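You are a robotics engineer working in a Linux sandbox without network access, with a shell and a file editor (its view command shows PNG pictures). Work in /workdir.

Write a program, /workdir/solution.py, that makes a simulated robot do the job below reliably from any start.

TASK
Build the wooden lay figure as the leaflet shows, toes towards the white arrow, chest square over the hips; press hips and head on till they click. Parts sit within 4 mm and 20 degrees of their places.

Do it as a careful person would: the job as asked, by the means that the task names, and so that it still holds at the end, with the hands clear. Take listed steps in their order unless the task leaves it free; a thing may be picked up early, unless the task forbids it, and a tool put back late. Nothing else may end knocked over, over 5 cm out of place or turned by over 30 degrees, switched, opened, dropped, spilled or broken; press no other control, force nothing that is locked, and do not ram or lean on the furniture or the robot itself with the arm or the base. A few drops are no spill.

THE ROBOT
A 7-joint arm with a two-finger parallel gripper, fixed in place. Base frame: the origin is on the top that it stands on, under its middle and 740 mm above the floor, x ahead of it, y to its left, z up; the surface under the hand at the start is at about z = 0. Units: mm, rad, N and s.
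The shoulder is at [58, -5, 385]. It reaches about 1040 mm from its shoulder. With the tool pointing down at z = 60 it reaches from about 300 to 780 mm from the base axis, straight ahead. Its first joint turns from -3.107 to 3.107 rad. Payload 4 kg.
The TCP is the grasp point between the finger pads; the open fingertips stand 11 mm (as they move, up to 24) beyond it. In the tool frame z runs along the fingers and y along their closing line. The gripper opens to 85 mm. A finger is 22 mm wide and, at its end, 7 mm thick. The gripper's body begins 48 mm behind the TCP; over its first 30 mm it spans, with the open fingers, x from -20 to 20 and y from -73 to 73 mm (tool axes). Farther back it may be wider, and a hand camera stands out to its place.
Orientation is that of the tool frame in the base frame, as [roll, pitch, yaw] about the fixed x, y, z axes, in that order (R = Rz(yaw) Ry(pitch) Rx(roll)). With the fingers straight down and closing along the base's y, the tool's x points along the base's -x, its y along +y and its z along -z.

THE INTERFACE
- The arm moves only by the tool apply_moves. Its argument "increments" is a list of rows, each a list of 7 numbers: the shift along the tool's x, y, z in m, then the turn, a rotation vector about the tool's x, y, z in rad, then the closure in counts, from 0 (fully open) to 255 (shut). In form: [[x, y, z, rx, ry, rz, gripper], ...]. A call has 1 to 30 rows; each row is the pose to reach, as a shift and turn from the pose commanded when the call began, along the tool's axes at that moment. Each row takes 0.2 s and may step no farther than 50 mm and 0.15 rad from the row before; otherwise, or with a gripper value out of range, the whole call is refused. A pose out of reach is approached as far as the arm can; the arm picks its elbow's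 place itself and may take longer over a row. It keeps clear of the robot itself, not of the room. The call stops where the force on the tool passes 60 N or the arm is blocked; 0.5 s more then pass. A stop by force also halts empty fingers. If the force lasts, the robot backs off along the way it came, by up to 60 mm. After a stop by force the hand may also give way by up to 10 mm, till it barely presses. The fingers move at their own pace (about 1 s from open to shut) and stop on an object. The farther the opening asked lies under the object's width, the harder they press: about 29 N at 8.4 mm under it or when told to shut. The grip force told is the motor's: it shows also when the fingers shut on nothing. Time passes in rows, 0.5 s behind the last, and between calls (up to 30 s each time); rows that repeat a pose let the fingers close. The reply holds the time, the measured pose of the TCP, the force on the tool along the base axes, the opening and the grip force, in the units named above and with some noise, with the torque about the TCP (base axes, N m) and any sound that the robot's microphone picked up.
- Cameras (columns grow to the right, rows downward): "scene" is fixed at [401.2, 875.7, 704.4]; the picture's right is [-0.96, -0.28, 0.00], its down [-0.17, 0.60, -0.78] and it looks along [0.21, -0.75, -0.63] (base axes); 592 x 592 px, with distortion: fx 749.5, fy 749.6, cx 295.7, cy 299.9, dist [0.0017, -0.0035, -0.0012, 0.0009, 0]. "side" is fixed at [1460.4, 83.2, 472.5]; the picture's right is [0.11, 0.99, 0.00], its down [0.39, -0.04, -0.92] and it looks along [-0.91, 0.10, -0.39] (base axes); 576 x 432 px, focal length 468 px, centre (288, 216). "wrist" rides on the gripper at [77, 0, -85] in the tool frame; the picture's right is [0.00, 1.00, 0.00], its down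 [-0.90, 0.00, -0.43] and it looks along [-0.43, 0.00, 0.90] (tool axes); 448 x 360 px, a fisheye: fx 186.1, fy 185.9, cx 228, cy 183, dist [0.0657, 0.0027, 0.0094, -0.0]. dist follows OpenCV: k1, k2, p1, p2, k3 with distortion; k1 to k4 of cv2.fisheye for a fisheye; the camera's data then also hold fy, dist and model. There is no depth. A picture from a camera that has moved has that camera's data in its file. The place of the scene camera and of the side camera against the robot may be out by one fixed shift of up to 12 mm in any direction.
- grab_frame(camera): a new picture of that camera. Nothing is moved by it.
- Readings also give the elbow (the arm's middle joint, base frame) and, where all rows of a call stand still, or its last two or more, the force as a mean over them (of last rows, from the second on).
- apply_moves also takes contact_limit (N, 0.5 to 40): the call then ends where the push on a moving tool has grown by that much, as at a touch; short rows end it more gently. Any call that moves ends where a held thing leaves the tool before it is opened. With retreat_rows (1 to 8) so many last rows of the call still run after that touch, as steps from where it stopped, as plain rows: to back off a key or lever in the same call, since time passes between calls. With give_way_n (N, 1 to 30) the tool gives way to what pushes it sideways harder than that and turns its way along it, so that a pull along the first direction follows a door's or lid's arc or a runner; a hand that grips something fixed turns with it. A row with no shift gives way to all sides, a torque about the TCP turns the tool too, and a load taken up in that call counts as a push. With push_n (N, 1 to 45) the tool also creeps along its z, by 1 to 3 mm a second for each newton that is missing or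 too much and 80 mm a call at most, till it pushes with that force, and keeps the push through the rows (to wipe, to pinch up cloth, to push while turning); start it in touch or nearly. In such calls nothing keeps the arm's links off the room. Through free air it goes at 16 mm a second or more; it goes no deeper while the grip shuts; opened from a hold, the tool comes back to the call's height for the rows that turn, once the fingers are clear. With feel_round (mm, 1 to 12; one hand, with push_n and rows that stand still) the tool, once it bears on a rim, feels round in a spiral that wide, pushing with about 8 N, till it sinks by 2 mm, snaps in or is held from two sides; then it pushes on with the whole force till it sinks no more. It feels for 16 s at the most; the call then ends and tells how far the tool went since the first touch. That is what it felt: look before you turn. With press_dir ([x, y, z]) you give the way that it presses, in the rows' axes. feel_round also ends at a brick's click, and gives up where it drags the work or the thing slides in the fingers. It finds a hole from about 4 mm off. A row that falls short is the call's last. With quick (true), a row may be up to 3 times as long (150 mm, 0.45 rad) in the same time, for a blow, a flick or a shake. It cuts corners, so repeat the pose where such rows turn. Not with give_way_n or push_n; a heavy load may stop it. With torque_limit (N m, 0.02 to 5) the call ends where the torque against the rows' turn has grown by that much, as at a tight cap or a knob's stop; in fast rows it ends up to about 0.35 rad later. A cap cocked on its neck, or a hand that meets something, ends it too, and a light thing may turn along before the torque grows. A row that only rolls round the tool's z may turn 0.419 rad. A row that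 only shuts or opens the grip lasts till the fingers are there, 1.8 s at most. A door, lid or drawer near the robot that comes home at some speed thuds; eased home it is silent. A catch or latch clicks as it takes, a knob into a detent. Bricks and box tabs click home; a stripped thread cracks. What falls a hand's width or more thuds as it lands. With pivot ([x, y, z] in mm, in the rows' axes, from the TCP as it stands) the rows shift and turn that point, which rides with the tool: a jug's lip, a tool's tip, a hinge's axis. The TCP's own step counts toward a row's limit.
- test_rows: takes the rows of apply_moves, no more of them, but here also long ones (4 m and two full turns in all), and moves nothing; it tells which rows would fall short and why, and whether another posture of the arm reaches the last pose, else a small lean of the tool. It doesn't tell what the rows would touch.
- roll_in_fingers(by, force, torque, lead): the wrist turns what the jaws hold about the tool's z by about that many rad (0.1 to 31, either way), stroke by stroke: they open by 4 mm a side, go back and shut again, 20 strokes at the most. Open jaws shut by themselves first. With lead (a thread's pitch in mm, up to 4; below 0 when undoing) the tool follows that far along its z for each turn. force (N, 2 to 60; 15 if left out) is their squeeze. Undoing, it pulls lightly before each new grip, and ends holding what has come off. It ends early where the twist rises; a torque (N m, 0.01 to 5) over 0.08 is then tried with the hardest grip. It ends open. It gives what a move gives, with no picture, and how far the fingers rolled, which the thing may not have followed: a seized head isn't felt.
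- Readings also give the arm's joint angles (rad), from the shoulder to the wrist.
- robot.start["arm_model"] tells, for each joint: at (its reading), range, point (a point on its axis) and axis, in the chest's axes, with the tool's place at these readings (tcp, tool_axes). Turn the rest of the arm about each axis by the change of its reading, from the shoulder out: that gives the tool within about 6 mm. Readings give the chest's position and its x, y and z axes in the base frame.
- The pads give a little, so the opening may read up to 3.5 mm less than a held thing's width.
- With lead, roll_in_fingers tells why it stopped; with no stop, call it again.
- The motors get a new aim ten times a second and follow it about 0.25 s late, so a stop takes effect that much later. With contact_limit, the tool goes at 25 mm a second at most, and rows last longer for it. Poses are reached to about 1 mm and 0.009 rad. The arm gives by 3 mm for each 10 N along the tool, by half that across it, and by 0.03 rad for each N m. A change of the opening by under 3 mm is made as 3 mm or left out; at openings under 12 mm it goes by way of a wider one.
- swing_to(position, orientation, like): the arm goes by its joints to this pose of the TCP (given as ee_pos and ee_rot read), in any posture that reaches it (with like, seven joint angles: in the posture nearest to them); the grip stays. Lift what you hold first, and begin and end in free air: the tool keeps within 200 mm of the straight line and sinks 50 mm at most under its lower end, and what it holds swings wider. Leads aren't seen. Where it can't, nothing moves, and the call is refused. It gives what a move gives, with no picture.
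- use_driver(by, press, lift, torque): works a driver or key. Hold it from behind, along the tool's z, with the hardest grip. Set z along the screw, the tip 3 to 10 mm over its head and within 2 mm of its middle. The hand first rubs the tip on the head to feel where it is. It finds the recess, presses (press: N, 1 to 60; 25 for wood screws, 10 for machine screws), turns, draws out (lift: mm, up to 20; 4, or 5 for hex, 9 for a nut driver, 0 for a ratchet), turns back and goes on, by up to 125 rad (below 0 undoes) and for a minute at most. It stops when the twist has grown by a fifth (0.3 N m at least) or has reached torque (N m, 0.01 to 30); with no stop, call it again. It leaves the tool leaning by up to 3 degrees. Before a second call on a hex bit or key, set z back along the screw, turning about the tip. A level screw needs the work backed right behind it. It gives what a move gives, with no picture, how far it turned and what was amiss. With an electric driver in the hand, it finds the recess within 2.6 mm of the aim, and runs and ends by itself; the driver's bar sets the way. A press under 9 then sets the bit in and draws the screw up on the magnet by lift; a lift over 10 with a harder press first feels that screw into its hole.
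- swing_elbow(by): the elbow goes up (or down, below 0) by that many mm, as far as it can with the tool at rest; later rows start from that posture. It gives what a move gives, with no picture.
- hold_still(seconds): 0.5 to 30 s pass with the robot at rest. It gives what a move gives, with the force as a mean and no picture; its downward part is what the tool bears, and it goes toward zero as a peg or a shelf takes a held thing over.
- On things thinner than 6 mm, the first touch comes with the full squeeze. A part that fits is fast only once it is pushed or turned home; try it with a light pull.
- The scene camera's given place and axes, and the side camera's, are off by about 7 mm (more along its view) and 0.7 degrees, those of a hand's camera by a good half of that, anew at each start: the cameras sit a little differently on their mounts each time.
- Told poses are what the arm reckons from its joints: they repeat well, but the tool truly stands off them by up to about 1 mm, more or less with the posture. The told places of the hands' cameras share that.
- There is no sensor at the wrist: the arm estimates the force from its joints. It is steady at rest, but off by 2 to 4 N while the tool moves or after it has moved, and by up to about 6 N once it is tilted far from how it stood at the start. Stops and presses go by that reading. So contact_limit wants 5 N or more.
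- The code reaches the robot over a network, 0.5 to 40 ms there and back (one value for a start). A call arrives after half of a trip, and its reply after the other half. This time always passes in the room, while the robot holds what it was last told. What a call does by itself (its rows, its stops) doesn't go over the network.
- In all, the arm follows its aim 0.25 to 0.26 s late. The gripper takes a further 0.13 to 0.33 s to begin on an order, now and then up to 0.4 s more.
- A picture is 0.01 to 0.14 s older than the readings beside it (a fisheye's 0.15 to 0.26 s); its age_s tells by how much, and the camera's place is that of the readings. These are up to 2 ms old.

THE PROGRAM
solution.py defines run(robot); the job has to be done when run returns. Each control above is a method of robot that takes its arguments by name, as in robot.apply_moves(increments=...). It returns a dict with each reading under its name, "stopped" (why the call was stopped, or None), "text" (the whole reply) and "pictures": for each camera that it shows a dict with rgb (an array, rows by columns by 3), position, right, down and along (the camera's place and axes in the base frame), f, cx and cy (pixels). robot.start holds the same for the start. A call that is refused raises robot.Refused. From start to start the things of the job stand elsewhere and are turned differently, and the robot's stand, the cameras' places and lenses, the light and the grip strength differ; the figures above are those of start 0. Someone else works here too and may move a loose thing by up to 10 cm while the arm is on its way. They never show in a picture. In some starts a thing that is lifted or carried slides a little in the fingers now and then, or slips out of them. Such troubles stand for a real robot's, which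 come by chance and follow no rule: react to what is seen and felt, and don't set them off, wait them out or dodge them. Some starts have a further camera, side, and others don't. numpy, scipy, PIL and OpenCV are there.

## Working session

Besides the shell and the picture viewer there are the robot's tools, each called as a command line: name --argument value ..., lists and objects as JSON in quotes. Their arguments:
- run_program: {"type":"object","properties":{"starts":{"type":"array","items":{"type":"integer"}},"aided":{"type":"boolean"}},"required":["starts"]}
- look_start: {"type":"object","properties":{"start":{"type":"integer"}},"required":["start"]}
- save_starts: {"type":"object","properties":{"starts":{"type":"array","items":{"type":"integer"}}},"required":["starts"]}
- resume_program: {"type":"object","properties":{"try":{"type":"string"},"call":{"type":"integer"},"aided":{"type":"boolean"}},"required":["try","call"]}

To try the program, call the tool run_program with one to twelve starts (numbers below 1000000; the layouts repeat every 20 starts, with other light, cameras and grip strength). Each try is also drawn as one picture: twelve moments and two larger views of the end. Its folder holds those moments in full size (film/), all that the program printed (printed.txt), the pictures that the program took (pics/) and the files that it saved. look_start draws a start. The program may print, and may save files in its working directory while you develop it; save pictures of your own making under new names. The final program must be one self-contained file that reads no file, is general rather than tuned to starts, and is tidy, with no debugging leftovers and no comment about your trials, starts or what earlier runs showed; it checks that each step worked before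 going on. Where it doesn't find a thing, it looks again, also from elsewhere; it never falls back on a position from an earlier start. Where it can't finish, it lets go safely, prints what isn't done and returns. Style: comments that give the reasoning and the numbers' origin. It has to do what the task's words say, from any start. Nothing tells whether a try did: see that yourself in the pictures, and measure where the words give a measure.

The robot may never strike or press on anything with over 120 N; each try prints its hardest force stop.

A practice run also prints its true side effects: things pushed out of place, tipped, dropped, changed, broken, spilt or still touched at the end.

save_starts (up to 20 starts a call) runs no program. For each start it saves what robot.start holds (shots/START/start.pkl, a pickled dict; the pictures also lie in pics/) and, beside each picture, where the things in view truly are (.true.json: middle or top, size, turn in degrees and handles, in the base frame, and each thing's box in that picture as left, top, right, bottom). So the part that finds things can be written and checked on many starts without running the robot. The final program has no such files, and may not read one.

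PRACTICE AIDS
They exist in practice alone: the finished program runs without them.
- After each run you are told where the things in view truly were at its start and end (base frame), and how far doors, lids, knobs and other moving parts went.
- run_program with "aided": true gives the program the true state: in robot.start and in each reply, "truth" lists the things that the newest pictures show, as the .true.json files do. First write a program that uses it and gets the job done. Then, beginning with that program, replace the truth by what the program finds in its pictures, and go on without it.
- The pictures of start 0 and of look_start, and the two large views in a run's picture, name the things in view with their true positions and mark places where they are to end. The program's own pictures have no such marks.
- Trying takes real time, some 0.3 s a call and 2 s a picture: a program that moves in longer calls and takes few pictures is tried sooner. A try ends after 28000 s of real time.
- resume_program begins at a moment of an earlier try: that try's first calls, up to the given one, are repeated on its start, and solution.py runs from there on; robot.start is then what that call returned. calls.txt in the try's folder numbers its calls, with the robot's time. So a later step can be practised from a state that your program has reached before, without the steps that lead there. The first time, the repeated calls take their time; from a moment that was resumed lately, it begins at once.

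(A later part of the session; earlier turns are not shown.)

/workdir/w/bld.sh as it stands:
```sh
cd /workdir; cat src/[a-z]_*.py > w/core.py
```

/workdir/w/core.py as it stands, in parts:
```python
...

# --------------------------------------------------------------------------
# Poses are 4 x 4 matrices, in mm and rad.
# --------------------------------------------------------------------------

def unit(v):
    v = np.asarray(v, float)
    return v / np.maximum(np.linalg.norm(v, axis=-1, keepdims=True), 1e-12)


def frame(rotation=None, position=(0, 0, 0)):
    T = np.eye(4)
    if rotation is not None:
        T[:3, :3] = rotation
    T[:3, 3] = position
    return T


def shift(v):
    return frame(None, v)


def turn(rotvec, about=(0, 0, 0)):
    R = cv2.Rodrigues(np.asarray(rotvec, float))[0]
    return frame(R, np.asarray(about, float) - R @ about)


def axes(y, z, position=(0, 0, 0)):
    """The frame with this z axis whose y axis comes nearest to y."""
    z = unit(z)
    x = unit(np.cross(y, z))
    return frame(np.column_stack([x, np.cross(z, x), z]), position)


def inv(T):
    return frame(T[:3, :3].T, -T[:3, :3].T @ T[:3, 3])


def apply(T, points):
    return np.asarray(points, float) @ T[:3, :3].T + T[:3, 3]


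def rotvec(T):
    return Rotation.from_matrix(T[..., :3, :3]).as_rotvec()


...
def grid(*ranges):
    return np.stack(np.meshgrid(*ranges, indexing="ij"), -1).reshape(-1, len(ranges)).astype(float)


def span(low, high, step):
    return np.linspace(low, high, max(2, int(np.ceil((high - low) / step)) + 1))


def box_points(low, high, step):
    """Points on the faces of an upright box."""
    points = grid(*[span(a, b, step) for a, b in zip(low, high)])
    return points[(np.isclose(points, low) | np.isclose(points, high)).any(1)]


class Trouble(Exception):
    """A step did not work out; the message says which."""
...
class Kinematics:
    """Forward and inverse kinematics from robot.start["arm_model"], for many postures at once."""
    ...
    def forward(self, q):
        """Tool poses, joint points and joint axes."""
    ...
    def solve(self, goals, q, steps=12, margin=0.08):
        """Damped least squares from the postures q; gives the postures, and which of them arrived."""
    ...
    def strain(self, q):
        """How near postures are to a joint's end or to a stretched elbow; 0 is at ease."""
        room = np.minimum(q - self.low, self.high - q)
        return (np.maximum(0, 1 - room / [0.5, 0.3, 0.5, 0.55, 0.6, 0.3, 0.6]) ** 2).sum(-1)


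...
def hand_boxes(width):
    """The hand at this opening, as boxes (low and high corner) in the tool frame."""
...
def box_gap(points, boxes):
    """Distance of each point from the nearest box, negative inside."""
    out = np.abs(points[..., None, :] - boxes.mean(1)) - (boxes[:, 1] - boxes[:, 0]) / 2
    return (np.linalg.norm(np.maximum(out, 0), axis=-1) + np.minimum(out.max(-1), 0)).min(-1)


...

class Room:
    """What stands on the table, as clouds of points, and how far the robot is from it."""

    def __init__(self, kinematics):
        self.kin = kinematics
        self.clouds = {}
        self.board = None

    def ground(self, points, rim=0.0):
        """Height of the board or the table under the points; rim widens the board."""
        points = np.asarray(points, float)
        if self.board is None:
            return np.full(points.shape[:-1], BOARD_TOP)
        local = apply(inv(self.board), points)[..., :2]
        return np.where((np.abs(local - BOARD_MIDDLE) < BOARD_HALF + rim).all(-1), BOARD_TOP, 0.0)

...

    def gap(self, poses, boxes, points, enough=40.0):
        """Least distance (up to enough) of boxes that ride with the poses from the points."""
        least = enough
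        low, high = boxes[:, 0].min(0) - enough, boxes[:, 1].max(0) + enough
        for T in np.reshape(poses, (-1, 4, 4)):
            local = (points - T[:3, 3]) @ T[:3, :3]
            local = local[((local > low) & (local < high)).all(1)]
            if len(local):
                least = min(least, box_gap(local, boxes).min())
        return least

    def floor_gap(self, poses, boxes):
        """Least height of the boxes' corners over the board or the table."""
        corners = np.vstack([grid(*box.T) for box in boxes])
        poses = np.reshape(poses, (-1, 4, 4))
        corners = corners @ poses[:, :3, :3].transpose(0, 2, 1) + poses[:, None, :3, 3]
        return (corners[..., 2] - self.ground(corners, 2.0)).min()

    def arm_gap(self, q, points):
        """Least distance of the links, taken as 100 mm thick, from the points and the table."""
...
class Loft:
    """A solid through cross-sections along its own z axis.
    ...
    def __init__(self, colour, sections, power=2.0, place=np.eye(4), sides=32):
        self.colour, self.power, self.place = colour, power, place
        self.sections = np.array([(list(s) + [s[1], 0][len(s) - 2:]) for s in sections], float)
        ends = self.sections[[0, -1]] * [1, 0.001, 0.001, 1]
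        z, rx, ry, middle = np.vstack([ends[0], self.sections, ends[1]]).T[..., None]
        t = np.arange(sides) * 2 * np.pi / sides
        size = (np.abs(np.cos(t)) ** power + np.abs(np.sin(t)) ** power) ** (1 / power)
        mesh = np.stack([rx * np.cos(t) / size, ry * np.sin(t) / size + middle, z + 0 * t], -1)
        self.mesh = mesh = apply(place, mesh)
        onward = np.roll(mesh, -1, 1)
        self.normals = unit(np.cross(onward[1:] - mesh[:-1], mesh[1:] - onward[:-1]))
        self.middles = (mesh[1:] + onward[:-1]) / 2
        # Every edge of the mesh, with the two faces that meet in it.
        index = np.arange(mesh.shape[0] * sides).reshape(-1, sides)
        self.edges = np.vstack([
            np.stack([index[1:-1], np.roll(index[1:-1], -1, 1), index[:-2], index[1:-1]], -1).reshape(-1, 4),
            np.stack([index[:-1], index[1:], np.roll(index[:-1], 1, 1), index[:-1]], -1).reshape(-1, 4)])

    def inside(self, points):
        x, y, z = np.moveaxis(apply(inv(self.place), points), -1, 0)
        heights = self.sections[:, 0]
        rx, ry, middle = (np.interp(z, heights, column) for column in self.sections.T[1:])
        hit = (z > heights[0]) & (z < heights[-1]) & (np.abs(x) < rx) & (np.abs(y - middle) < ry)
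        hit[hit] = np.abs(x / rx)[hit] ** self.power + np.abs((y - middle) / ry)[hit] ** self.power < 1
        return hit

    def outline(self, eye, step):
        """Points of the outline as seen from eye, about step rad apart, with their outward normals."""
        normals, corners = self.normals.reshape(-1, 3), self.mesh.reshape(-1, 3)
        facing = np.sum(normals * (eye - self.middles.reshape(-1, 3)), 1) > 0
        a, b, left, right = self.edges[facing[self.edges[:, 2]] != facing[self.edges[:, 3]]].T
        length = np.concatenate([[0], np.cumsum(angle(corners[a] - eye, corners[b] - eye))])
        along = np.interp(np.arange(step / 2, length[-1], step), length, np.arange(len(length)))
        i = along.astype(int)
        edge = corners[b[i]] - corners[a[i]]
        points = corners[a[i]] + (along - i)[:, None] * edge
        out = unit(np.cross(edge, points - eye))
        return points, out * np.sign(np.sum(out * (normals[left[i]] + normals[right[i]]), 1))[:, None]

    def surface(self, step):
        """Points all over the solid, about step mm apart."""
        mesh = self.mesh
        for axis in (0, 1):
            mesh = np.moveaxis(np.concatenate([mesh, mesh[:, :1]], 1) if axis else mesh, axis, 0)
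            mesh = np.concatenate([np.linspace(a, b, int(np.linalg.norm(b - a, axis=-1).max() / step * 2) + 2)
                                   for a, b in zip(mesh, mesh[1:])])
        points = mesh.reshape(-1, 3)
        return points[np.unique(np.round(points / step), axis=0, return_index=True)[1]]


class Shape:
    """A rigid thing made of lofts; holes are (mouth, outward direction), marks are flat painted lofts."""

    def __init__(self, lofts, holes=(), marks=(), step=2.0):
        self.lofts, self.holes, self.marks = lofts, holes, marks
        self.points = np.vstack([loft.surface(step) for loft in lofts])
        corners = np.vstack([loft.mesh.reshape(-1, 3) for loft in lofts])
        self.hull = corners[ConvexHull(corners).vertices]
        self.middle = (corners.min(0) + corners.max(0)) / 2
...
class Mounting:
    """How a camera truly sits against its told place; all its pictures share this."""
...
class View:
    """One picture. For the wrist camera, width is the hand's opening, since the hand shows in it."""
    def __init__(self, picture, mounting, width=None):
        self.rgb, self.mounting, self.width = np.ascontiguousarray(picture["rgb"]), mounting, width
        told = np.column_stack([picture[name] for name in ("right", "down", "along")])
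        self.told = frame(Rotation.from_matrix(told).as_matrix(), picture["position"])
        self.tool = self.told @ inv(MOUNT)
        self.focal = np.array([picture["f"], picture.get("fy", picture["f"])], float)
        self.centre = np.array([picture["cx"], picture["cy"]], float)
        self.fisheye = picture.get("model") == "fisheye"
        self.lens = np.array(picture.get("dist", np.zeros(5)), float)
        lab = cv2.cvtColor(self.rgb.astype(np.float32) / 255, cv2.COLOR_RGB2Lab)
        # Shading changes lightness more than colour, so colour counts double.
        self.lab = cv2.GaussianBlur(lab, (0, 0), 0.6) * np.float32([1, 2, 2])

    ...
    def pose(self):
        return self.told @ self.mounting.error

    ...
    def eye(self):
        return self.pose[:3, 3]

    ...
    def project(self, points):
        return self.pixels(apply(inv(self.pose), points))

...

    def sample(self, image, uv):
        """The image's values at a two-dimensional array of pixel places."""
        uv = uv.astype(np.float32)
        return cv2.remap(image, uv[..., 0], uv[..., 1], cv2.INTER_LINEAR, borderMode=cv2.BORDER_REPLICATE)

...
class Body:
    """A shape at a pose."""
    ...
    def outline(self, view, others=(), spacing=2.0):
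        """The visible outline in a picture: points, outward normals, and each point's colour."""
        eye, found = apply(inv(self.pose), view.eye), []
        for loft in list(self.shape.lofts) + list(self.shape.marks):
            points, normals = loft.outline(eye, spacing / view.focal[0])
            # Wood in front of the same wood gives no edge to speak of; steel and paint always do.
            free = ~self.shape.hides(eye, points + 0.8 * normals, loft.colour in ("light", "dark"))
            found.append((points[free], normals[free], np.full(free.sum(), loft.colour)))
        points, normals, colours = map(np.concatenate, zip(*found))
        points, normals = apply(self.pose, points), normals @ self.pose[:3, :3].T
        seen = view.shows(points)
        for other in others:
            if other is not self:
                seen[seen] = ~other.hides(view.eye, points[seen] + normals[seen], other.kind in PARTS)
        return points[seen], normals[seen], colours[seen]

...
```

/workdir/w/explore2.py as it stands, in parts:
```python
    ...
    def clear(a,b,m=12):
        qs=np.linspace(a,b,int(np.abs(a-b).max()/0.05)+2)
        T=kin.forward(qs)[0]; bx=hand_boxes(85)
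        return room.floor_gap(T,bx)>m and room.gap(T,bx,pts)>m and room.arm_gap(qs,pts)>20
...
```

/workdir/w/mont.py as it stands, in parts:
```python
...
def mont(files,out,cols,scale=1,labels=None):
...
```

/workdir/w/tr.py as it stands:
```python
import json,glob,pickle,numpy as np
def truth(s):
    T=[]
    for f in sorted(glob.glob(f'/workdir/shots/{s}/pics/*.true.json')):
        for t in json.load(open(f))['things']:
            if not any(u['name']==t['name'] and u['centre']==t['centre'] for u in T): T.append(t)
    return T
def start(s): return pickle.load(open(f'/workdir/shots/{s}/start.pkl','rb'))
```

View /workdir/w/a.png

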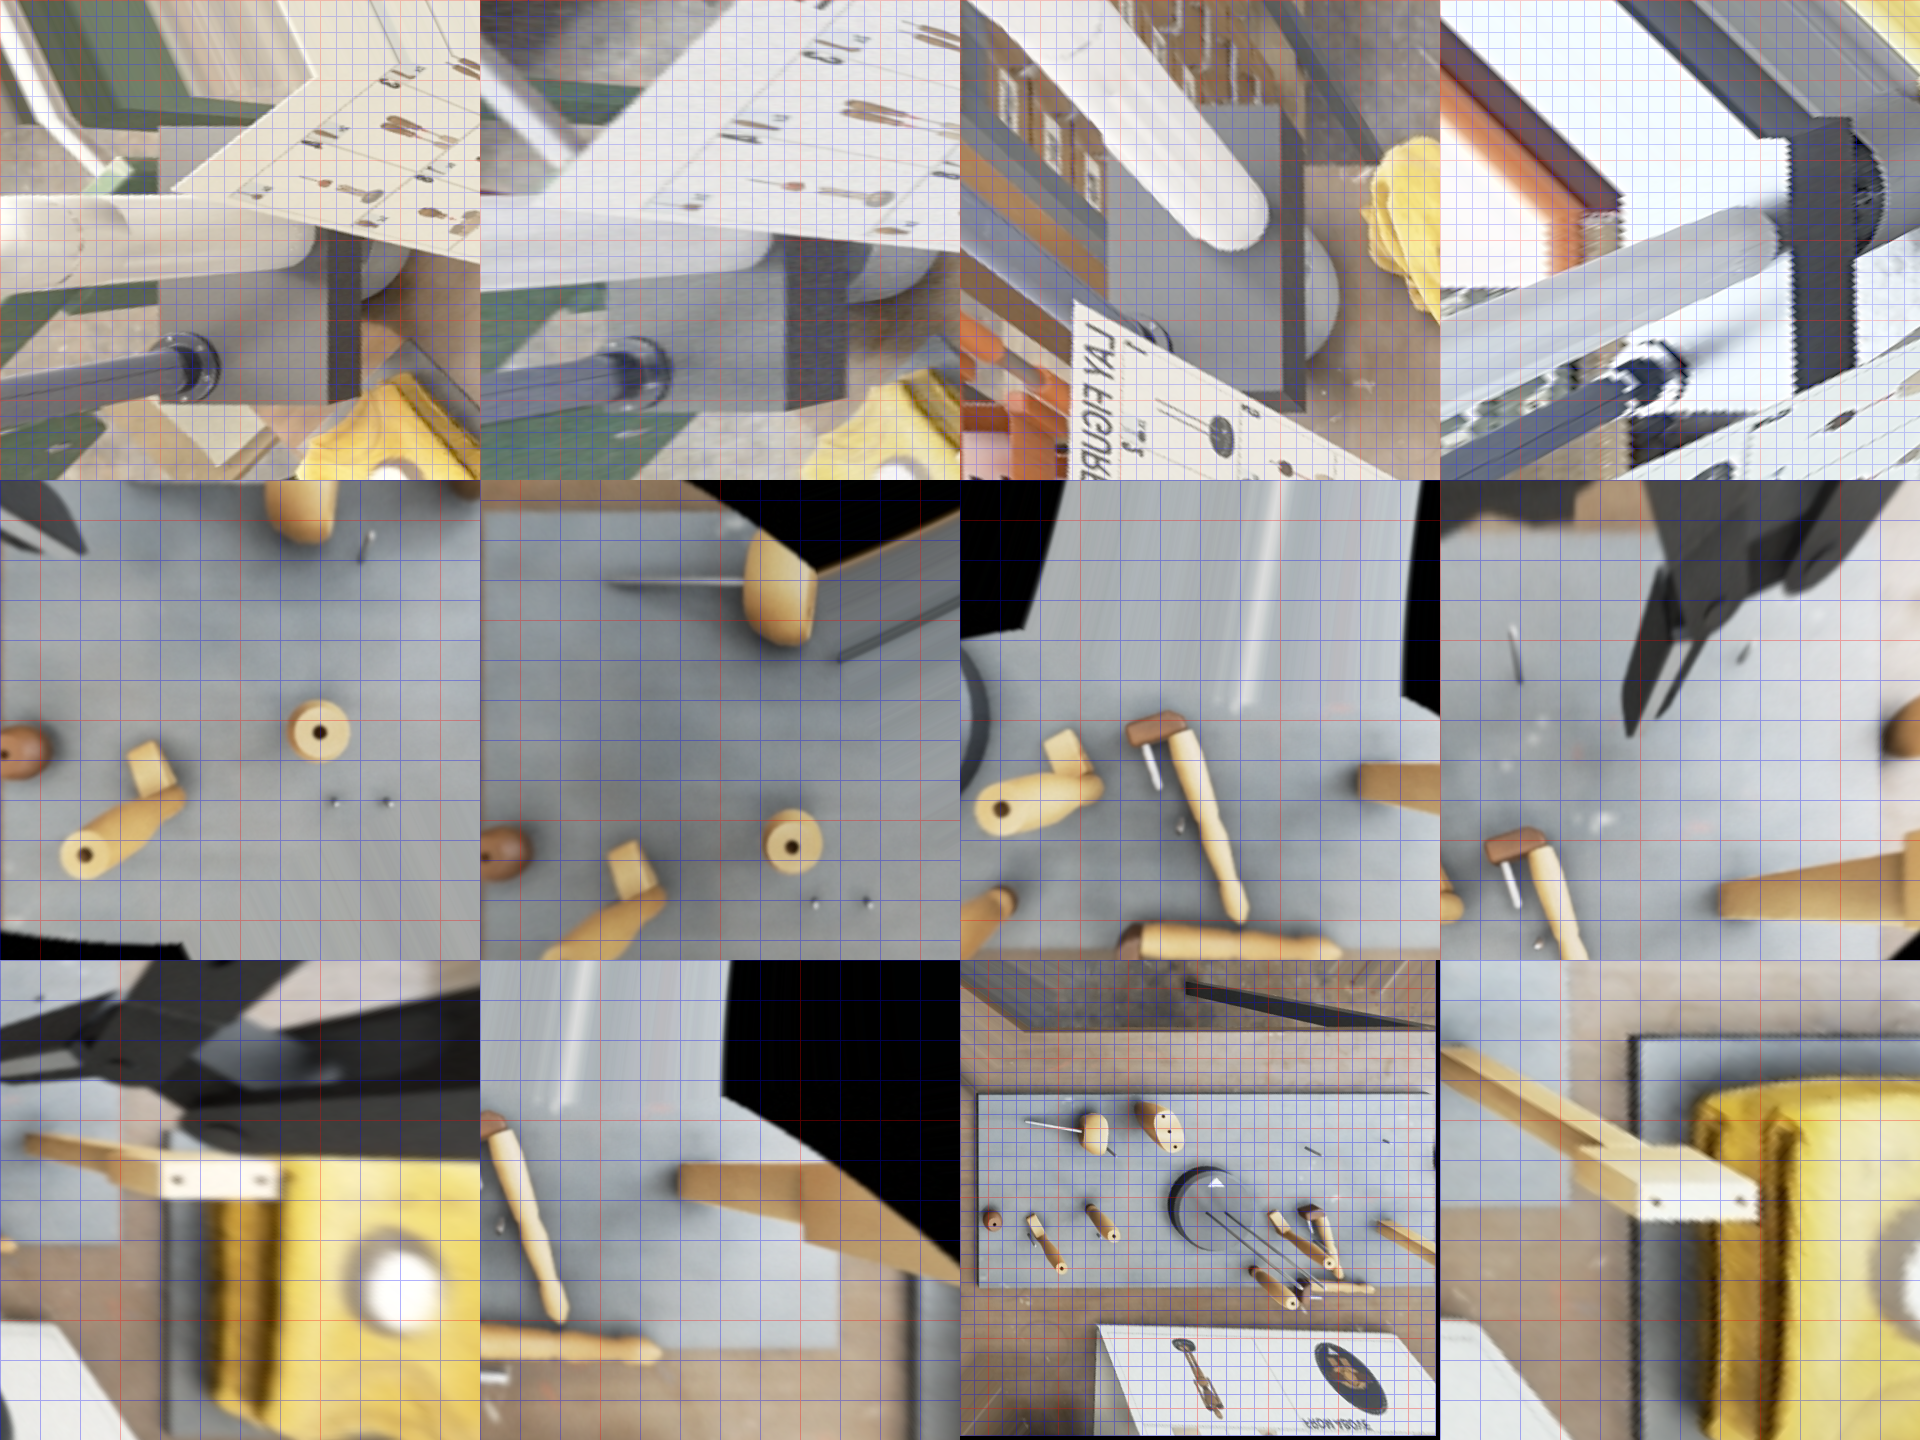

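```bash
cd /workdir/src; python3 - <<'E'
s=open('d_shape.py').read()
a=s.index("    def inside(self, points):\n        return np.any"); 
s=s[:a]+'''    def inside(self, points):
        return np.any([loft.inside(points) for loft in self.lofts], 0)

    def hides(self, eye, points, behind=True):
        return np.any([loft.hides(eye, points, behind) for loft in self.lofts], 0)


def block(colour, low, high):
    half, middle = np.subtract(high, low) / 2, np.add(high, low) / 2
    return Loft(colour, [(-half[2], *half[:2]), (half[2], *half[:2])], 200, shift(middle), sides=8)


def rod(low, high, x=0.0, y=0.0):
    return Loft("steel", [(low, 1.2), (low + 1, 1.8), (high - 1, 1.8), (high, 1.2)], place=shift([x, y, 0]), sides=12)


# All sizes were measured on calibrated close-ups. A part's frame is the one that it has in the
# standing figure: z up along its bore or pin, the toes towards -y, the origin where it seats.
BORE = 2.4                          # radius of the holes
LEG_X, SHOULDER_X = 12.4, 21.0      # from the figure's middle to a leg rod and to a shoulder hole
BOARD_TOP, DISC_TOP, ROD_TOP = 9.0, 25.0, 150.0
BOARD_HALF = np.array([320.0, 135.0])
FORWARD, OUTWARD = axes(Z, -Y), axes(Z, X)
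SHAPES = {
    "shin": Shape([Loft("light", [(0, 7.2), (6, 7.4), (17.3, 6.2), (33.7, 8.3), (41, 9.1), (62, 7.2)]),
                   Loft("light", [(7, 7.5, 5.9, 5.9), (29.5, 7.2, 2.4, 2.4)], 10, FORWARD)],
                  [(62 * Z, Z), (0 * Z, -Z)]),
    "thigh": Shape([Loft("dark", [(0, 5.8), (5, 7.7)]),
                    Loft("light", [(5, 7.7), (9.4, 8), (22, 9.1), (39.5, 11), (49.8, 10.4), (56, 7.9)])],
                   [(56 * Z, Z)]),
    "hips": Shape([Loft("light", [(0, 23.1, 14.1), (4.5, 26.1, 15.7), (14.8, 25.8, 15.1), (27.7, 18.7, 10.7)], 2.7),
                   rod(27, 102)], [(x * X, -Z) for x in (-LEG_X, LEG_X)]),
    "ball": Shape([Loft("dark", [(0, 8.7), (4.2, 12.1), (8, 13), (11.8, 12.1), (16, 8.7)])],
                  [(16 * Z, Z), (0 * Z, -Z)]),
    "chest": Shape([Loft("light", [(0, 18.3, 10.8), (13.3, 22.8, 13.8), (33.5, 28.4, 17.3), (50, 28.4, 17.2)], 2.6)],
                   [(x * X + 50 * Z, Z) for x in (-SHOULDER_X, 0, SHOULDER_X)] + [(0 * Z, -Z)]),
    "arm": Shape([Loft("light", [(-93.8, 2.6), (-88.2, 5.5), (-79.4, 5.6), (-73.5, 4.2), (-52.5, 6.2), (-46.3, 5.4),
                                 (-12.6, 7.3), (0, 6)], place=shift(17.3 * X)),
                  Loft("dark", [(-5.5, 4.7, 4.7, 5.7), (-4, 5.7, 5.7, 5.7), (15.6, 5.7, 5.7, 5.7), (21.5, 4.7, 3.4, 3.4)],
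                       6, OUTWARD),
                  rod(-22, 0.5)]),
    "head": Shape([Loft("light", [(0, 5.8), (7.8, 6.1), (9.7, 7.7), (15.4, 11.7), (26.7, 14.1), (34.1, 13.3),
                                  (39.9, 9.6), (43, 4.2)])], [(0 * Z, -Z)]),
    # The stand, the board and the leaflet have their origins on the table.
    "stand": Shape([Loft("black", [(BOARD_TOP, 55), (21.2, 55), (DISC_TOP, 50)], sides=96),
                    rod(DISC_TOP - 1, ROD_TOP, -LEG_X), rod(DISC_TOP - 1, ROD_TOP, LEG_X)],
                   marks=[Loft("white", [(35.3, 12.8, 0.15), (48.5, 0.1, 0.15)], 200, shift(DISC_TOP * Z) @ FORWARD, 8)],
                   step=2.5),
    "board": Shape([block("grey", [*-BOARD_HALF, BOARD_TOP - 1], [*BOARD_HALF, BOARD_TOP])], step=50),
    # On the board: a T-shaped holder and the pins on which the parts may be kept.
    "holder": Shape([block("light", [239, 61, BOARD_TOP], [261, 79, 87]), block("light", [220, 60, 87], [280, 80, 109])],
                    step=4),
    "pins": Shape([rod(BOARD_TOP, BOARD_TOP + height, x, y) for x, y, height in
                   [(-250, 70, 22), (-140, -60, 22), (140, 70, 22), (140, -60, 22),
                    (-140 - LEG_X, 60, 8), (-140 + LEG_X, 60, 8), (250, -60, 8)]]),
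    # A wedge; its origin is the middle of its front edge.
    "leaflet": Shape([Loft("white", [(0, 210, 96, 96), (265, 210, 2, 141)], 200, sides=8)], step=12),
}
PARTS = {"shin": 2, "thigh": 2, "hips": 1, "ball": 1, "chest": 1, "arm": 2, "head": 1}


'''
s=s.replace('''    def outline(self, eye, step):''','''    def hides(self, eye, points, behind):
        """Whether the lines of sight to the points meet the solid; without behind, only before the points."""
        rays = unit(points - eye)
        nearest = rays @ (self.middle - eye)
        close = np.linalg.norm(eye + nearest[:, None] * rays - self.middle, axis=1) < self.radius
        hit = np.zeros(len(points), bool)
        if close.any():
            depth = nearest[close, None] + span(-self.radius, self.radius, max(2.5, self.radius / 30))
            met = self.inside(eye + depth[..., None] * rays[close, None]) & (depth > 0)
            if not behind:
                met &= depth < np.linalg.norm(points[close] - eye, axis=1)[:, None] - 1.5
            hit[close] = met.any(1)
        return hit

    def outline(self, eye, step):''')
s=s.replace('''        onward = np.roll(mesh, -1, 1)
''','''        self.middle = (mesh.min((0, 1)) + mesh.max((0, 1))) / 2
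        self.radius = np.linalg.norm(mesh - self.middle, axis=2).max()
        onward = np.roll(mesh, -1, 1)
''')
s=s.replace('''        mesh = self.mesh
        for axis in (0, 1):
            mesh = np.moveaxis(np.concatenate([mesh, mesh[:, :1]], 1) if axis else mesh, axis, 0)
''','''        mesh = self.mesh
        for axis in (0, 1):
            mesh = np.moveaxis(np.concatenate([mesh, mesh[:, :1]], 1) if axis else mesh, axis, 0)
''')
open('d_shape.py','w').write(s)
s=open('c_room.py').read()
s=s.replace('''        local = apply(inv(self.board), points)[..., :2]
        return np.where((np.abs(local - BOARD_MIDDLE) < BOARD_HALF + rim).all(-1), BOARD_TOP, 0.0)''','''        local = apply(inv(self.board.pose), points)[..., :2]
        return np.where((np.abs(local) < BOARD_HALF + rim).all(-1), BOARD_TOP, 0.0)''')
s=s.replace('''        self.clouds = {}
''','''        # The robot's own mounting plate and mast.
        self.clouds = {"robot": np.vstack([box_points([-105, -175, 0], [115, 210, 105], 20),
                                           box_points([-95, 135, 105], [-45, 185, 900], 25)])}
''')
s='''# --------------------------------------------------------------------------
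# Keeping clear, and moving
# --------------------------------------------------------------------------

'''+s
open('c_room.py','w').write(s)
E
mv c_room.py f_room.py
cat > g_drive.py <<'E'
def closure_for(width):
    """The closure in counts that gives this opening: 0 is 85 mm, 255 is shut."""
    return int(np.clip(round((85.1 - width) / 0.332), 0, 255))


class Driver:
    """Moves the arm clear of what the room holds, works the fingers and takes pictures."""

    CLEAR = 10.0  # mm kept round the hand and its load on the way between places

    def __init__(self, robot):
        self.robot, self.reading = robot, robot.start
        self.kin = Kinematics(robot.start)
        self.room = Room(self.kin)
        self.mountings = {camera: Mounting() for camera in ("wrist", "scene", "side")}
        self.closure = 0
        self.load = np.zeros((0, 2, 3))  # boxes round the held part, in the tool frame
        self.drift = np.eye(4)

    @property
    def joints(self):
        return np.array(self.reading["joint angles"], float)

    @property
    def width(self):
        return float(self.reading["gripper_width"])

    @property
    def tool(self):
        """The tool's pose. The camera's told place is the finer reading, so the last picture trims it."""
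        turned = Rotation.from_euler("xyz", self.reading["ee_rot"]).as_matrix()
        return frame(turned, self.reading["ee_pos"]) @ self.drift

    def boxes(self):
        return np.concatenate([hand_boxes(self.width), self.load])

    def rest(self, seconds=0.5):
        self.reading = self.robot.hold_still(seconds=seconds)

    def look(self, camera="wrist"):
        """A picture, after a rest that is longer than a picture's age."""
        self.rest()
        picture = self.robot.grab_frame(camera=camera)["pictures"][camera]
        if camera != "wrist":
            return View(picture, self.mountings[camera])
        view = View(picture, self.mountings[camera], self.width)
        self.drift = self.drift @ inv(self.tool) @ view.tool
        return view

    def grip(self, width):
        self.closure = closure_for(width)
        self.reading = self.robot.apply_moves(increments=[[0, 0, 0, 0, 0, 0, self.closure]])

    def glide(self, goal, step=30.0, settle=0, **options):
        """A straight move with rows of at most step mm; tells whether something stopped it."""
        way = inv(self.tool) @ goal
        along, about = way[:3, 3], rotvec(way)
        count = int(np.clip(np.ceil(max(np.linalg.norm(along) / step, np.linalg.norm(about) / 0.12)), 1, 30 - settle))
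        shares = [*(np.arange(count) + 1) / count] + [1.0] * settle
        rows = [[*map(float, np.concatenate([s * along / 1000, s * about])), self.closure] for s in shares]
        self.reading = self.robot.apply_moves(increments=rows, **options)
        return self.reading["stopped"] is not None

    def track(self, q, poses):
        """The postures that follow the poses from q on, or None where the arm can't."""
        postures = []
        for goal in poses:
            found, arrived = self.kin.solve(goal, q)
            if not arrived[0] or np.abs(found[0] - q).max() > 1.0:
                return None
            q = found[0]
            postures.append(q)
        return np.array(postures)

    def free(self, a, b, points, margin):
        """Whether the swing from posture a to b is clear."""
        ends = self.kin.forward([a, (a + b) / 2, b])[0]
        way = np.linalg.norm(np.diff(ends[:, :3, 3], axis=0), axis=1).sum()
        q = np.linspace(a, b, int(max(way / 12, np.abs(a - b).max() / 0.08)) + 2)
        poses, boxes = self.kin.forward(q)[0], self.boxes()
        return (self.room.floor_gap(poses, boxes) > margin and self.room.arm_gap(q, points) > margin
                and self.room.gap(poses, boxes, points, margin + 1, margin) > margin)

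    def route(self, goal):
        """Postures to swing through to reach the posture goal: straight, or over what is in the way."""
        points, ends = self.room.points(), np.array([self.joints, goal])
        poses = self.kin.forward(ends)[0]
        # An end that is itself close to something sets the margin for the leg that touches it.
        margins = [min(self.CLEAR, 0.7 * min(self.room.gap(T, self.boxes(), points), self.room.floor_gap(T, self.boxes())))
                   for T in poses]
        if margins[1] < 1.0:
            return None
        if min(margins) > 0.6 * self.CLEAR and self.free(*ends, points, min(margins)):
            return [goal]
        for height in sorted({*(poses[:, 2, 3].max() + 40, poses[:, 2, 3].min() + 60), 200, 290, 380, 470}):
            legs = [self.climb(q, T, height, points, margin) for q, T, margin in zip(ends, poses, margins)]
            if all(legs) and self.free(legs[0][-1], legs[1][-1], points, min(self.CLEAR, 1.4 * max(margins))):
                return legs[0][1:] + legs[1][::-1]
        return None

    def climb(self, q, T, height, points, margin):
        """A clear way from posture q up to a TCP height: straight up, or drawn in towards the robot."""
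        rise = height - T[2, 3]
        if rise < 5:
            return [q]
        inward = -unit(T[:3, 3] * [1, 1, 0])
        for way in (Z, Z + 0.6 * inward, Z - 0.5 * T[:3, 2], Z - 0.6 * inward):
            top = self.track(q, [shift(way / way[2] * rise * s) @ T for s in (0.33, 0.67, 1)])
            if top is not None and self.free(q, top[-1], points, margin):
                return [q, top[-1]]
        return None

    def swing(self, route):
        """Swing through the postures, in steps short enough for the robot's limits on a swing's path."""
        for goal in route:
            begin = self.joints
            if np.abs(goal - begin).max() < 0.004:
                continue
            for count in range(int(np.ceil(np.abs(goal - begin).max() / 1.3)), 30):
                q = np.linspace(begin, goal, 2 * count + 1)
                spots = self.kin.forward(q)[0][:, :3, 3]
                bow = spots[1::2] - (spots[:-1:2] + spots[2::2]) / 2
                if np.linalg.norm(bow, axis=1).max() < 100 and bow[:, 2].min() > -30:
                    break
            for posture, T in zip(q[2::2], self.kin.forward(q[2::2])[0]):
                try:
                    self.reading = self.robot.swing_to(
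                        position=T[:3, 3].tolist(), like=posture.tolist(),
                        orientation=Rotation.from_matrix(T[:3, :3]).as_euler("xyz").tolist())
                except self.robot.Refused as refusal:
                    raise Trouble(f"the robot refused a swing ({refusal})") from None
                if self.reading["stopped"] or np.linalg.norm(self.tool[:3, 3] - T[:3, 3]) > 10:
                    raise Trouble(f"a swing ended early ({self.reading['stopped']})")

    def effort(self, q, begin=None):
        """What speaks against postures: the way there and their nearness to the joints' ends."""
        way = np.abs(q - (self.joints if begin is None else begin)) @ [1.5, 1.5, 0.7, 1, 0.6, 0.8, 0.4]
        return 0.3 * way + 2 * self.kin.strain(q) + 0.25 * np.abs(q[..., 2])

    def go_to_any(self, choices, tries=12):
        """Swing to the best of the (cost, tool pose) choices that is clear and in reach; tells if one was."""
        points, boxes, found = self.room.points(), self.boxes(), []
        for cost, T in sorted(choices, key=lambda choice: choice[0]):
            if len(found) >= tries or (found and cost > min(found)[0]):
                break
            if self.room.floor_gap(T, boxes) > self.CLEAR and self.room.gap(T, boxes, points) > self.CLEAR:
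                q = self.kin.postures(T)
                if len(q):
                    efforts = self.effort(q)
                    found.append((cost + efforts.min(), q[efforts.argmin()].tolist()))
        for _, q in sorted(found):
            route = self.route(np.array(q))
            if route:
                self.swing(route)
                return True
        return False


E
python3 - <<'E'
s=open('/workdir/src/f_room.py').read()
s=s.replace('''    def gap(self, poses, boxes, points, enough=40.0):
        """Least distance (up to enough) of boxes that ride with the poses from the points."""''','''    @staticmethod
    def gap(poses, boxes, points, enough=20.0, too_close=-np.inf):
        """Least distance (up to enough) of boxes that ride with the poses from the points."""''')
s=s.replace('''                least = min(least, box_gap(local, boxes).min())
''','''                least = min(least, box_gap(local, boxes).min())
            if least < too_close:
                break
''')
s=s.replace('''        corners = np.vstack([grid(*box.T) for box in boxes])
''','''        corners = boxes[:, None, 0] + CUBE * (boxes[:, None, 1] - boxes[:, None, 0])
        corners = corners.reshape(-1, 3)
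''')
s=s.replace('class Room:','CUBE = grid([0, 1], [0, 1], [0, 1])\n\n\nclass Room:')
open('/workdir/src/f_room.py','w').write(s)
s=open('/workdir/src/e_view.py').read()
s=s.replace('''            free = ~self.shape.hides(eye, points + 0.8 * normals, loft.colour in ("light", "dark"))
''','''            free = ~self.shape.hides(eye, points + 0.8 * normals, loft.colour in ("light", "dark"))
''')
open('/workdir/src/e_view.py','w').write(s)
E
cat > h_find.py <<'E'
# --------------------------------------------------------------------------
# Finding things in pictures
# --------------------------------------------------------------------------

def log_colour(view, blur):
    return np.log(cv2.GaussianBlur(view.rgb.astype(np.float32), (0, 0), blur) + 8)


def on_picture(view, image, points):
    """The image's values where the points show; NaN outside the picture and where the hand is."""
    uv = view.project(points)
    cols, rows = np.moveaxis(np.round(uv).astype(int), -1, 0)
    height, width = image.shape[:2]
    inside = (cols >= 0) & (cols < width) & (rows >= 0) & (rows < height)
    cols, rows = cols * inside, rows * inside
    values = image[rows, cols].astype(np.float32)
    values[~(inside & view.open_field()[rows, cols])] = np.nan
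    return values


def find_board(views):
    """The grey board: the rectangle of its size along whose edges the table outside is redder than the inside."""
    cell = 6.0
    size, (long, wide) = 330, np.round(BOARD_HALF / cell).astype(int)
    ticks = (np.arange(size) - size // 2) * cell
    centre = np.array([450.0, 0.0])  # the field covers all that the arm reaches ahead of it
    flat = grid(ticks, ticks).reshape(size, size, 2)
    points = np.dstack([flat + centre, np.full((size, size), BOARD_TOP)])
    maps = [on_picture(view, log_colour(view, 1.0) @ np.float32([1, 0, -1]), points) for view in views]
    best = (-np.inf, None)
    for yaw in np.arange(0, np.pi, 0.04):
        source = (flat @ turn(Z * yaw)[:2, :2].T / cell + size // 2).astype(np.float32)
        score = 0
        for red in maps:
            red = cv2.remap(red, source[..., 1], source[..., 0], cv2.INTER_NEAREST, borderValue=np.nan)
            for axis, reach, length in ((0, long, wide), (1, wide, long)):
                rise = np.clip(np.nan_to_num(np.roll(red, -2, axis) - np.roll(red, 2, axis)), -0.25, 0.25)
                rise = ndimage.uniform_filter1d(rise, 2 * length, 1 - axis) * np.sqrt(length)
                score = score + np.roll(rise, -reach, axis) - np.roll(rise, reach, axis)
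        spot = np.unravel_index(score.argmax(), score.shape)
        if score[spot] > best[0]:
            best = (score[spot], shift([*centre, 0]) @ turn(Z * yaw) @ shift([*flat[spot], 0]))
    return Body("board", best[1])


def find_stand(views, board):
    """The stand: a dark disc on the board, with a white arrow 40 mm from its middle."""
    xs, ys = (np.arange(-half, half, 2.0) for half in BOARD_HALF + 40)
    points = apply(board.pose, grid(xs, ys, [DISC_TOP])).reshape(len(xs), len(ys), 3)
    maps = np.array([on_picture(view, log_colour(view, 0.5)[..., 2], points) for view in views])
    maps -= np.nanmedian(maps, (1, 2), keepdims=True)
    light = np.nansum(maps, 0) / np.maximum(np.isfinite(maps).sum(0), 1)
    radius = 2 * np.linalg.norm(grid(*[np.arange(-35, 36)] * 2), axis=1).reshape(71, 71)
    disc, ring = radius < 52, (radius > 60) & (radius < 70)
    darker = cv2.filter2D(np.clip(light, -0.7, 0.2), -1, ring / ring.sum() - disc / disc.sum())
    i, j = np.unravel_index(darker.argmax(), darker.shape)
    yaws = np.arange(0, 2 * np.pi, 0.03)
    spots = np.array([i, j]) + np.linspace(17, 22, 6)[:, None, None] * np.column_stack([np.sin(yaws), -np.cos(yaws)])
    white = ndimage.map_coordinates(ndimage.gaussian_filter(light, 1.5), spots.T, order=1).mean(1)
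    return Body("stand", board.pose @ shift([xs[i], ys[j], 0]) @ turn(Z * yaws[white.argmax()]))


def orient_board(views, board):
    """Turn the board's frame so that the wooden holder stands where its shape has it."""
    def woodiness(pose):
        top = apply(pose, grid(np.linspace(228, 272, 6), [67, 73], [100]))
        return np.nanmean([on_picture(view, log_colour(view, 1.0) @ np.float32([1, 1, -0.7]), top) for view in views])
    board.pose = max(board.pose, board.pose @ turn(Z * np.pi), key=woodiness)


def find_leaflet(views, board):
    """The leaflet behind the board: the leaning sheet whose margin is whiter than what lies round it."""
    rim = np.vstack([grid(np.linspace(-200, 200, 9), [0]), grid([-210, 210], np.linspace(0.05, 0.9, 5)),
                     grid(np.linspace(-200, 200, 5), [1])])
    out = np.column_stack([rim[:, 0] // 210.001 * (rim[:, 0] < -205) + (rim[:, 0] > 205),
                           (rim[:, 1] == 1) * 1.0 - (rim[:, 1] == 0)])
    face = np.array([X, [0, 139, 265]])
    blues = [log_colour(view, 0.8)[..., 2] for view in views]
    best, places = np.array([0, 220, 0]), grid(np.arange(-300, 301, 15), np.arange(-100, 121, 10), np.arange(-0.5, 0.51, 0.05))
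    for reach in (14.0, 6.0):
        places = best + places
        score = 0
        cos, sin = np.cos(places[:, 2:]), np.sin(places[:, 2:])
        sides = []
        for side in (-reach, reach):
            x, y, z = ((rim + side * out * [1, 1 / 300]) @ face).T
            sides.append(apply(board.pose, np.stack([places[:, :1] + cos * x - sin * y,
                                                     places[:, 1:2] + sin * x + cos * y, z + 0 * cos], -1)))
        for view, blue in zip(views, blues):
            step = on_picture(view, blue, sides[0]) - on_picture(view, blue, sides[1])
            score = score + np.clip(np.nan_to_num(step), -0.5, 0.5).sum(1)
        best, places = places[score.argmax()], grid(np.arange(-20, 21, 4), np.arange(-16, 17, 4), np.arange(-0.08, 0.081, 0.016))
    return Body("leaflet", board.pose @ shift([*best[:2], 0]) @ turn(Z * best[2]))


E
python3 - <<'E'
s=open('/workdir/src/e_view.py').read()
s=s.replace('''    def sample(self, image, uv):''','''    def open_field(self):
        """A mask of the pixels that show the room, not the lens's rim or the hand."""
        if self.field is None:
            self.field = np.ones(self.rgb.shape[:2], np.uint8)
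            if self.fisheye:
                self.field[:] = 0
                cv2.circle(self.field, tuple(map(int, self.centre)), int(0.48 * self.rgb.shape[1]), 1, -1)
            if self.width is not None:
                for low, high in hand_boxes(self.width)[:10]:
                    uv = self.project(apply(self.tool, box_points(low - 2, high + 2, 15)))
                    cv2.fillConvexPoly(self.field, cv2.convexHull(uv.astype(np.int32)), 0)
            self.field = self.field > 0
        return self.field

    def sample(self, image, uv):''')
s=s.replace('''        lab = cv2.cvtColor(self.rgb''','''        self.field = None
        lab = cv2.cvtColor(self.rgb''')
open('/workdir/src/e_view.py','w').write(s)
E
cd ../w; sh bld.sh; cat > viz.py <<'E'
from core import *
from mont import *
from tr import start,truth
import pickle,time
np.set_printoptions(suppress=True,precision=2,linewidth=170)
def draw(b,w,others=(),size=130,s=3,at=None):
    bs=b if isinstance(b,list) else [b]
    c=w.project(bs[0].middle if at is None else at); o=np.round(c)-size//2
    im=cv2.warpAffine(w.rgb[...,::-1].copy(),np.float32([[s,0,-o[0]*s],[0,s,-o[1]*s]]),(int(size*s),int(size*s)),flags=cv2.INTER_CUBIC)
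    for b in bs:
      for u in (w.project(b.outline(w,others)[0])-o)*s: cv2.circle(im,tuple(np.round(u*8).astype(int)),5,(255,0,0),-1,cv2.LINE_AA,3)
    return im
def full(bs,w,s=1,others=()):
    im=cv2.resize(w.rgb[...,::-1],None,fx=s,fy=s,interpolation=cv2.INTER_CUBIC)
    for b in bs:
      for u in (w.project(b.outline(w,others)[0])+.5)*s-.5: cv2.circle(im,tuple(np.round(u*8).astype(int)),5,(255,0,0),-1,cv2.LINE_AA,3)
    return im
STAND={0:(562,96,135),11:(415,420,90),15:(465,370,90),17:(465,270,90)}
E
python3 -c "
from viz import *
ims=[]
for s in range(20):
    d=start(s);t=time.time()
    vs=[View(p,Mounting(),85. if c=='wrist' else None) for c,p in d['pictures'].items() if c!='side']
    b=find_board(vs); orient_board(vs,b); st=find_stand(vs[:1],b); lf=find_leaflet(vs,b)
    T=truth(s); tb=[u['centre'] for u in T if 'figure board' in u['name']]; tl=[(u['centre'],u['yaw']) for u in T if 'leaflet' in u['name']]
    yaw=lambda P:round(np.degrees(np.arctan2(P[1,0],P[0,0])))
    print(s,b.pose[:2,3].round(),yaw(b.pose),tb,st.pose[:2,3].round(),yaw(st.pose),apply(lf.pose,[0,96,0]).round(),yaw(lf.pose),tl,round(time.time()-t,1))
    if s in(0,3,8,14,17,18): ims.append(full([b,st,lf,Body('holder',b.pose),Body('pins',b.pose)],vs[0]))
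mont(ims,'a.png',3)
"
```

```text
0 [573. 107.] 135 [] [464. -29.] -134 [ 378. -123.    0.] 138 [([383.0, -112.0, 133.0], 138.0)] 0.7
1 [487. 367.] 92 [[485.0, 370.0, 55.0]] [664. 326.] 92 [160. 346.   0.] 85 [] 0.6
2 [484. 372.] 89 [[485.0, 370.0, 55.0]] [661. 580.] 89 [188. 363.   0.] 88 [([192.0, 359.0, 133.0], 87.0)] 0.5
3 [484. 366.] 89 [[485.0, 370.0, 55.0]] [657. 206.] 89 [178. 371.   0.] 86 [([179.0, 372.0, 133.0], 86.0)] 0.5
4 [581. 107.] 135 [[576.0, 110.0, 55.0]] [ 587. -143.] -134 [ 404. -148.    0.] 143 [([397.0, -144.0, 133.0], 143.0)] 0.5
5 [577.  43.] 135 [[576.0, 39.0, 55.0]] [374. 204.] 81 [ 391. -180.    0.] 128 [([397.0, -189.0, 133.0], 128.0)] 0.5
6 [477. 270.] 89 [[485.0, 270.0, 55.0]] [651. 400.] 89 [193. 322.   0.] 100 [([196.0, 330.0, 133.0], 100.0)] 0.5
7 [484. 378.] 89 [[485.0, 370.0, 55.0]] [657. 150.] 89 [162. 425.   0.] 81 [([173.0, 414.0, 133.0], 82.0)] 0.6
8 [484. 277.] 92 [[485.0, 270.0, 55.0]] [429. -85.] -88 [183. 355.   0.] 75 [([184.0, 348.0, 133.0], 75.0)] 0.5
9 [483. 258.] -91 [[485.0, 270.0, 55.0]] [656. 282.] 0 [800. -26.   0.] -90 [] 0.6
10 [484. 378.] 89 [[485.0, 370.0, 55.0]] [661. 526.] -92 [170. 392.   0.] 79 [([168.0, 370.0, 133.0], 78.0)] 0.6
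11 [430. 402.] 89 [] [603. 192.] 89 [105. 458.   0.] 92 [] 0.6
12 [573. 107.] 135 [[576.0, 110.0, 55.0]] [336. 376.] 129 [ 387. -146.    0.] 135 [([417.0, -138.0, 133.0], 134.0)] 0.6
13 [568. 111.] 135 [[576.0, 110.0, 55.0]] [572. 353.] -44 [ 379. -164.    0.] 119 [([395.0, -160.0, 133.0], 119.0)] 0.6
14 [429. 312.] 89 [[435.0, 320.0, 55.0]] [472. 670.] 78 [122. 389.   0.] 90 [] 0.6
15 [478. 360.] 89 [] [653. 362.] 89 [130. 366.   0.] 94 [] 0.6
16 [481. 361.] 92 [[485.0, 370.0, 55.0]] [657. 266.] 92 [166. 344.   0.] 103 [] 0.6
17 [489. 282.] 89 [] [659.  38.] 177 [169. 414.   0.] 91 [] 0.6
18 [577. 102.] 135 [[576.0, 110.0, 55.0]] [866.  62.] 135 [ 489. -146.    0.] 135 [([488.0, -150.0, 133.0], 135.0)] 0.5
19 [573. 107.] 135 [[576.0, 110.0, 55.0]] [641. 286.] 135 [ 379. -139.    0.] 146 [] 0.5
```

View /workdir/w/a.png

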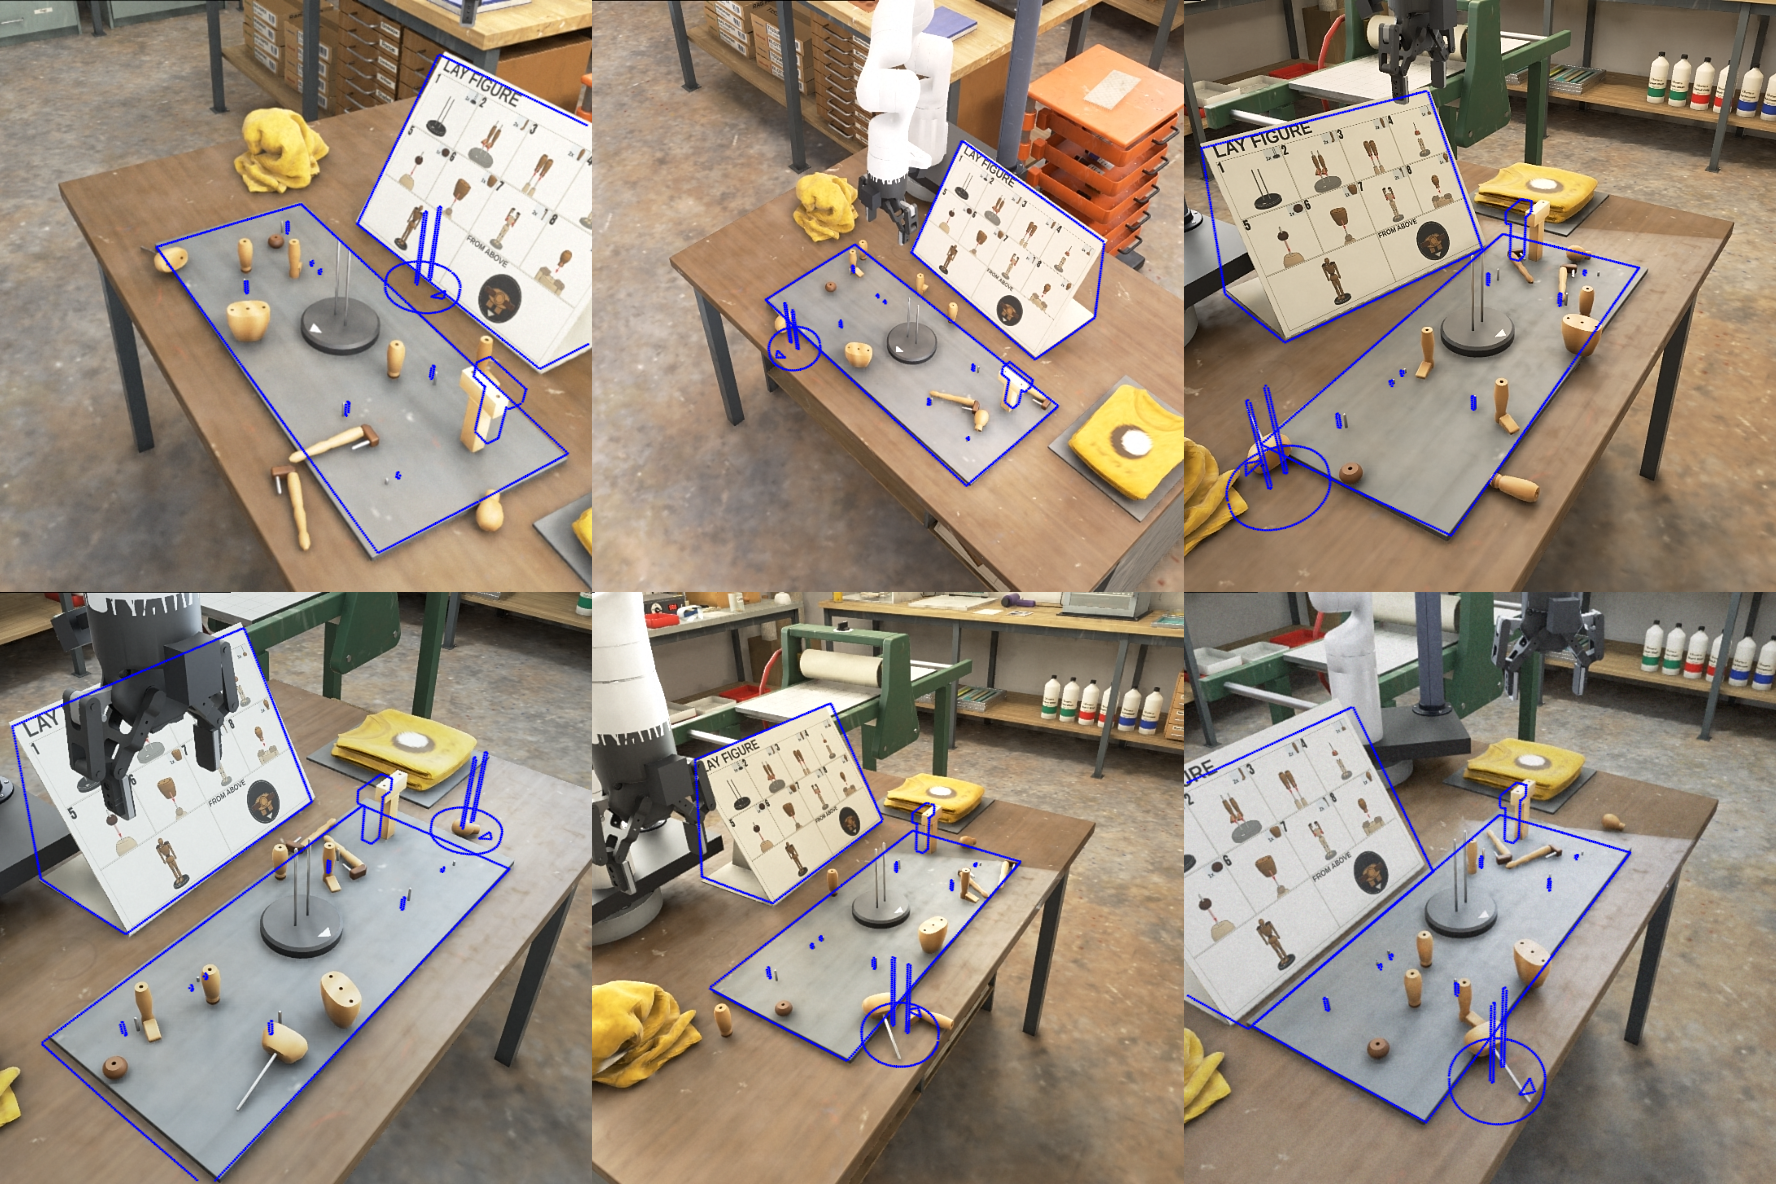

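```bash
cd /workdir/w; python3 -c "
from viz import *
d=start(14);vs=[View(d['pictures']['scene'],Mounting())]
board=find_board(vs)
xs, ys = (np.arange(-half, half, 2.0) for half in BOARD_HALF + 40)
points = apply(board.pose, grid(xs, ys, [DISC_TOP])).reshape(len(xs), len(ys), 3)
light=on_picture(vs[0],log_colour(vs[0],.5)[...,2],points); light-=np.nanmedian(light)
print(np.isnan(light).mean(),light[180,90:110],light[180,120:130])
radius = 2 * np.linalg.norm(grid(*[np.arange(-35, 36)] * 2), axis=1).reshape(71, 71)
disc, ring = radius < 52, (radius > 60) & (radius < 70)
k=ring / ring.sum() - disc / disc.sum()
D=cv2.filter2D(np.clip(np.nan_to_num(light),-.7,.2).astype(float),-1,k);print(D.max(),np.unravel_index(D.argmax(),D.shape),D[180,97])
"
```

```text
0.006904761904761905 [-0.22 -0.22 -0.21 -0.2  -0.19 -0.18 -0.17 -0.17 -0.19 -0.19 -0.2  -0.2  -0.23 -0.51 -0.79 -0.57 -0.24 -0.16 -0.14 -0.12] [-0.09 -0.1  -0.1  -0.1  -0.09 -0.1  -0.14  0.02  0.02  0.02]
0.2736497034299185 (np.int64(167), np.int64(91)) -0.010855950071625941
```

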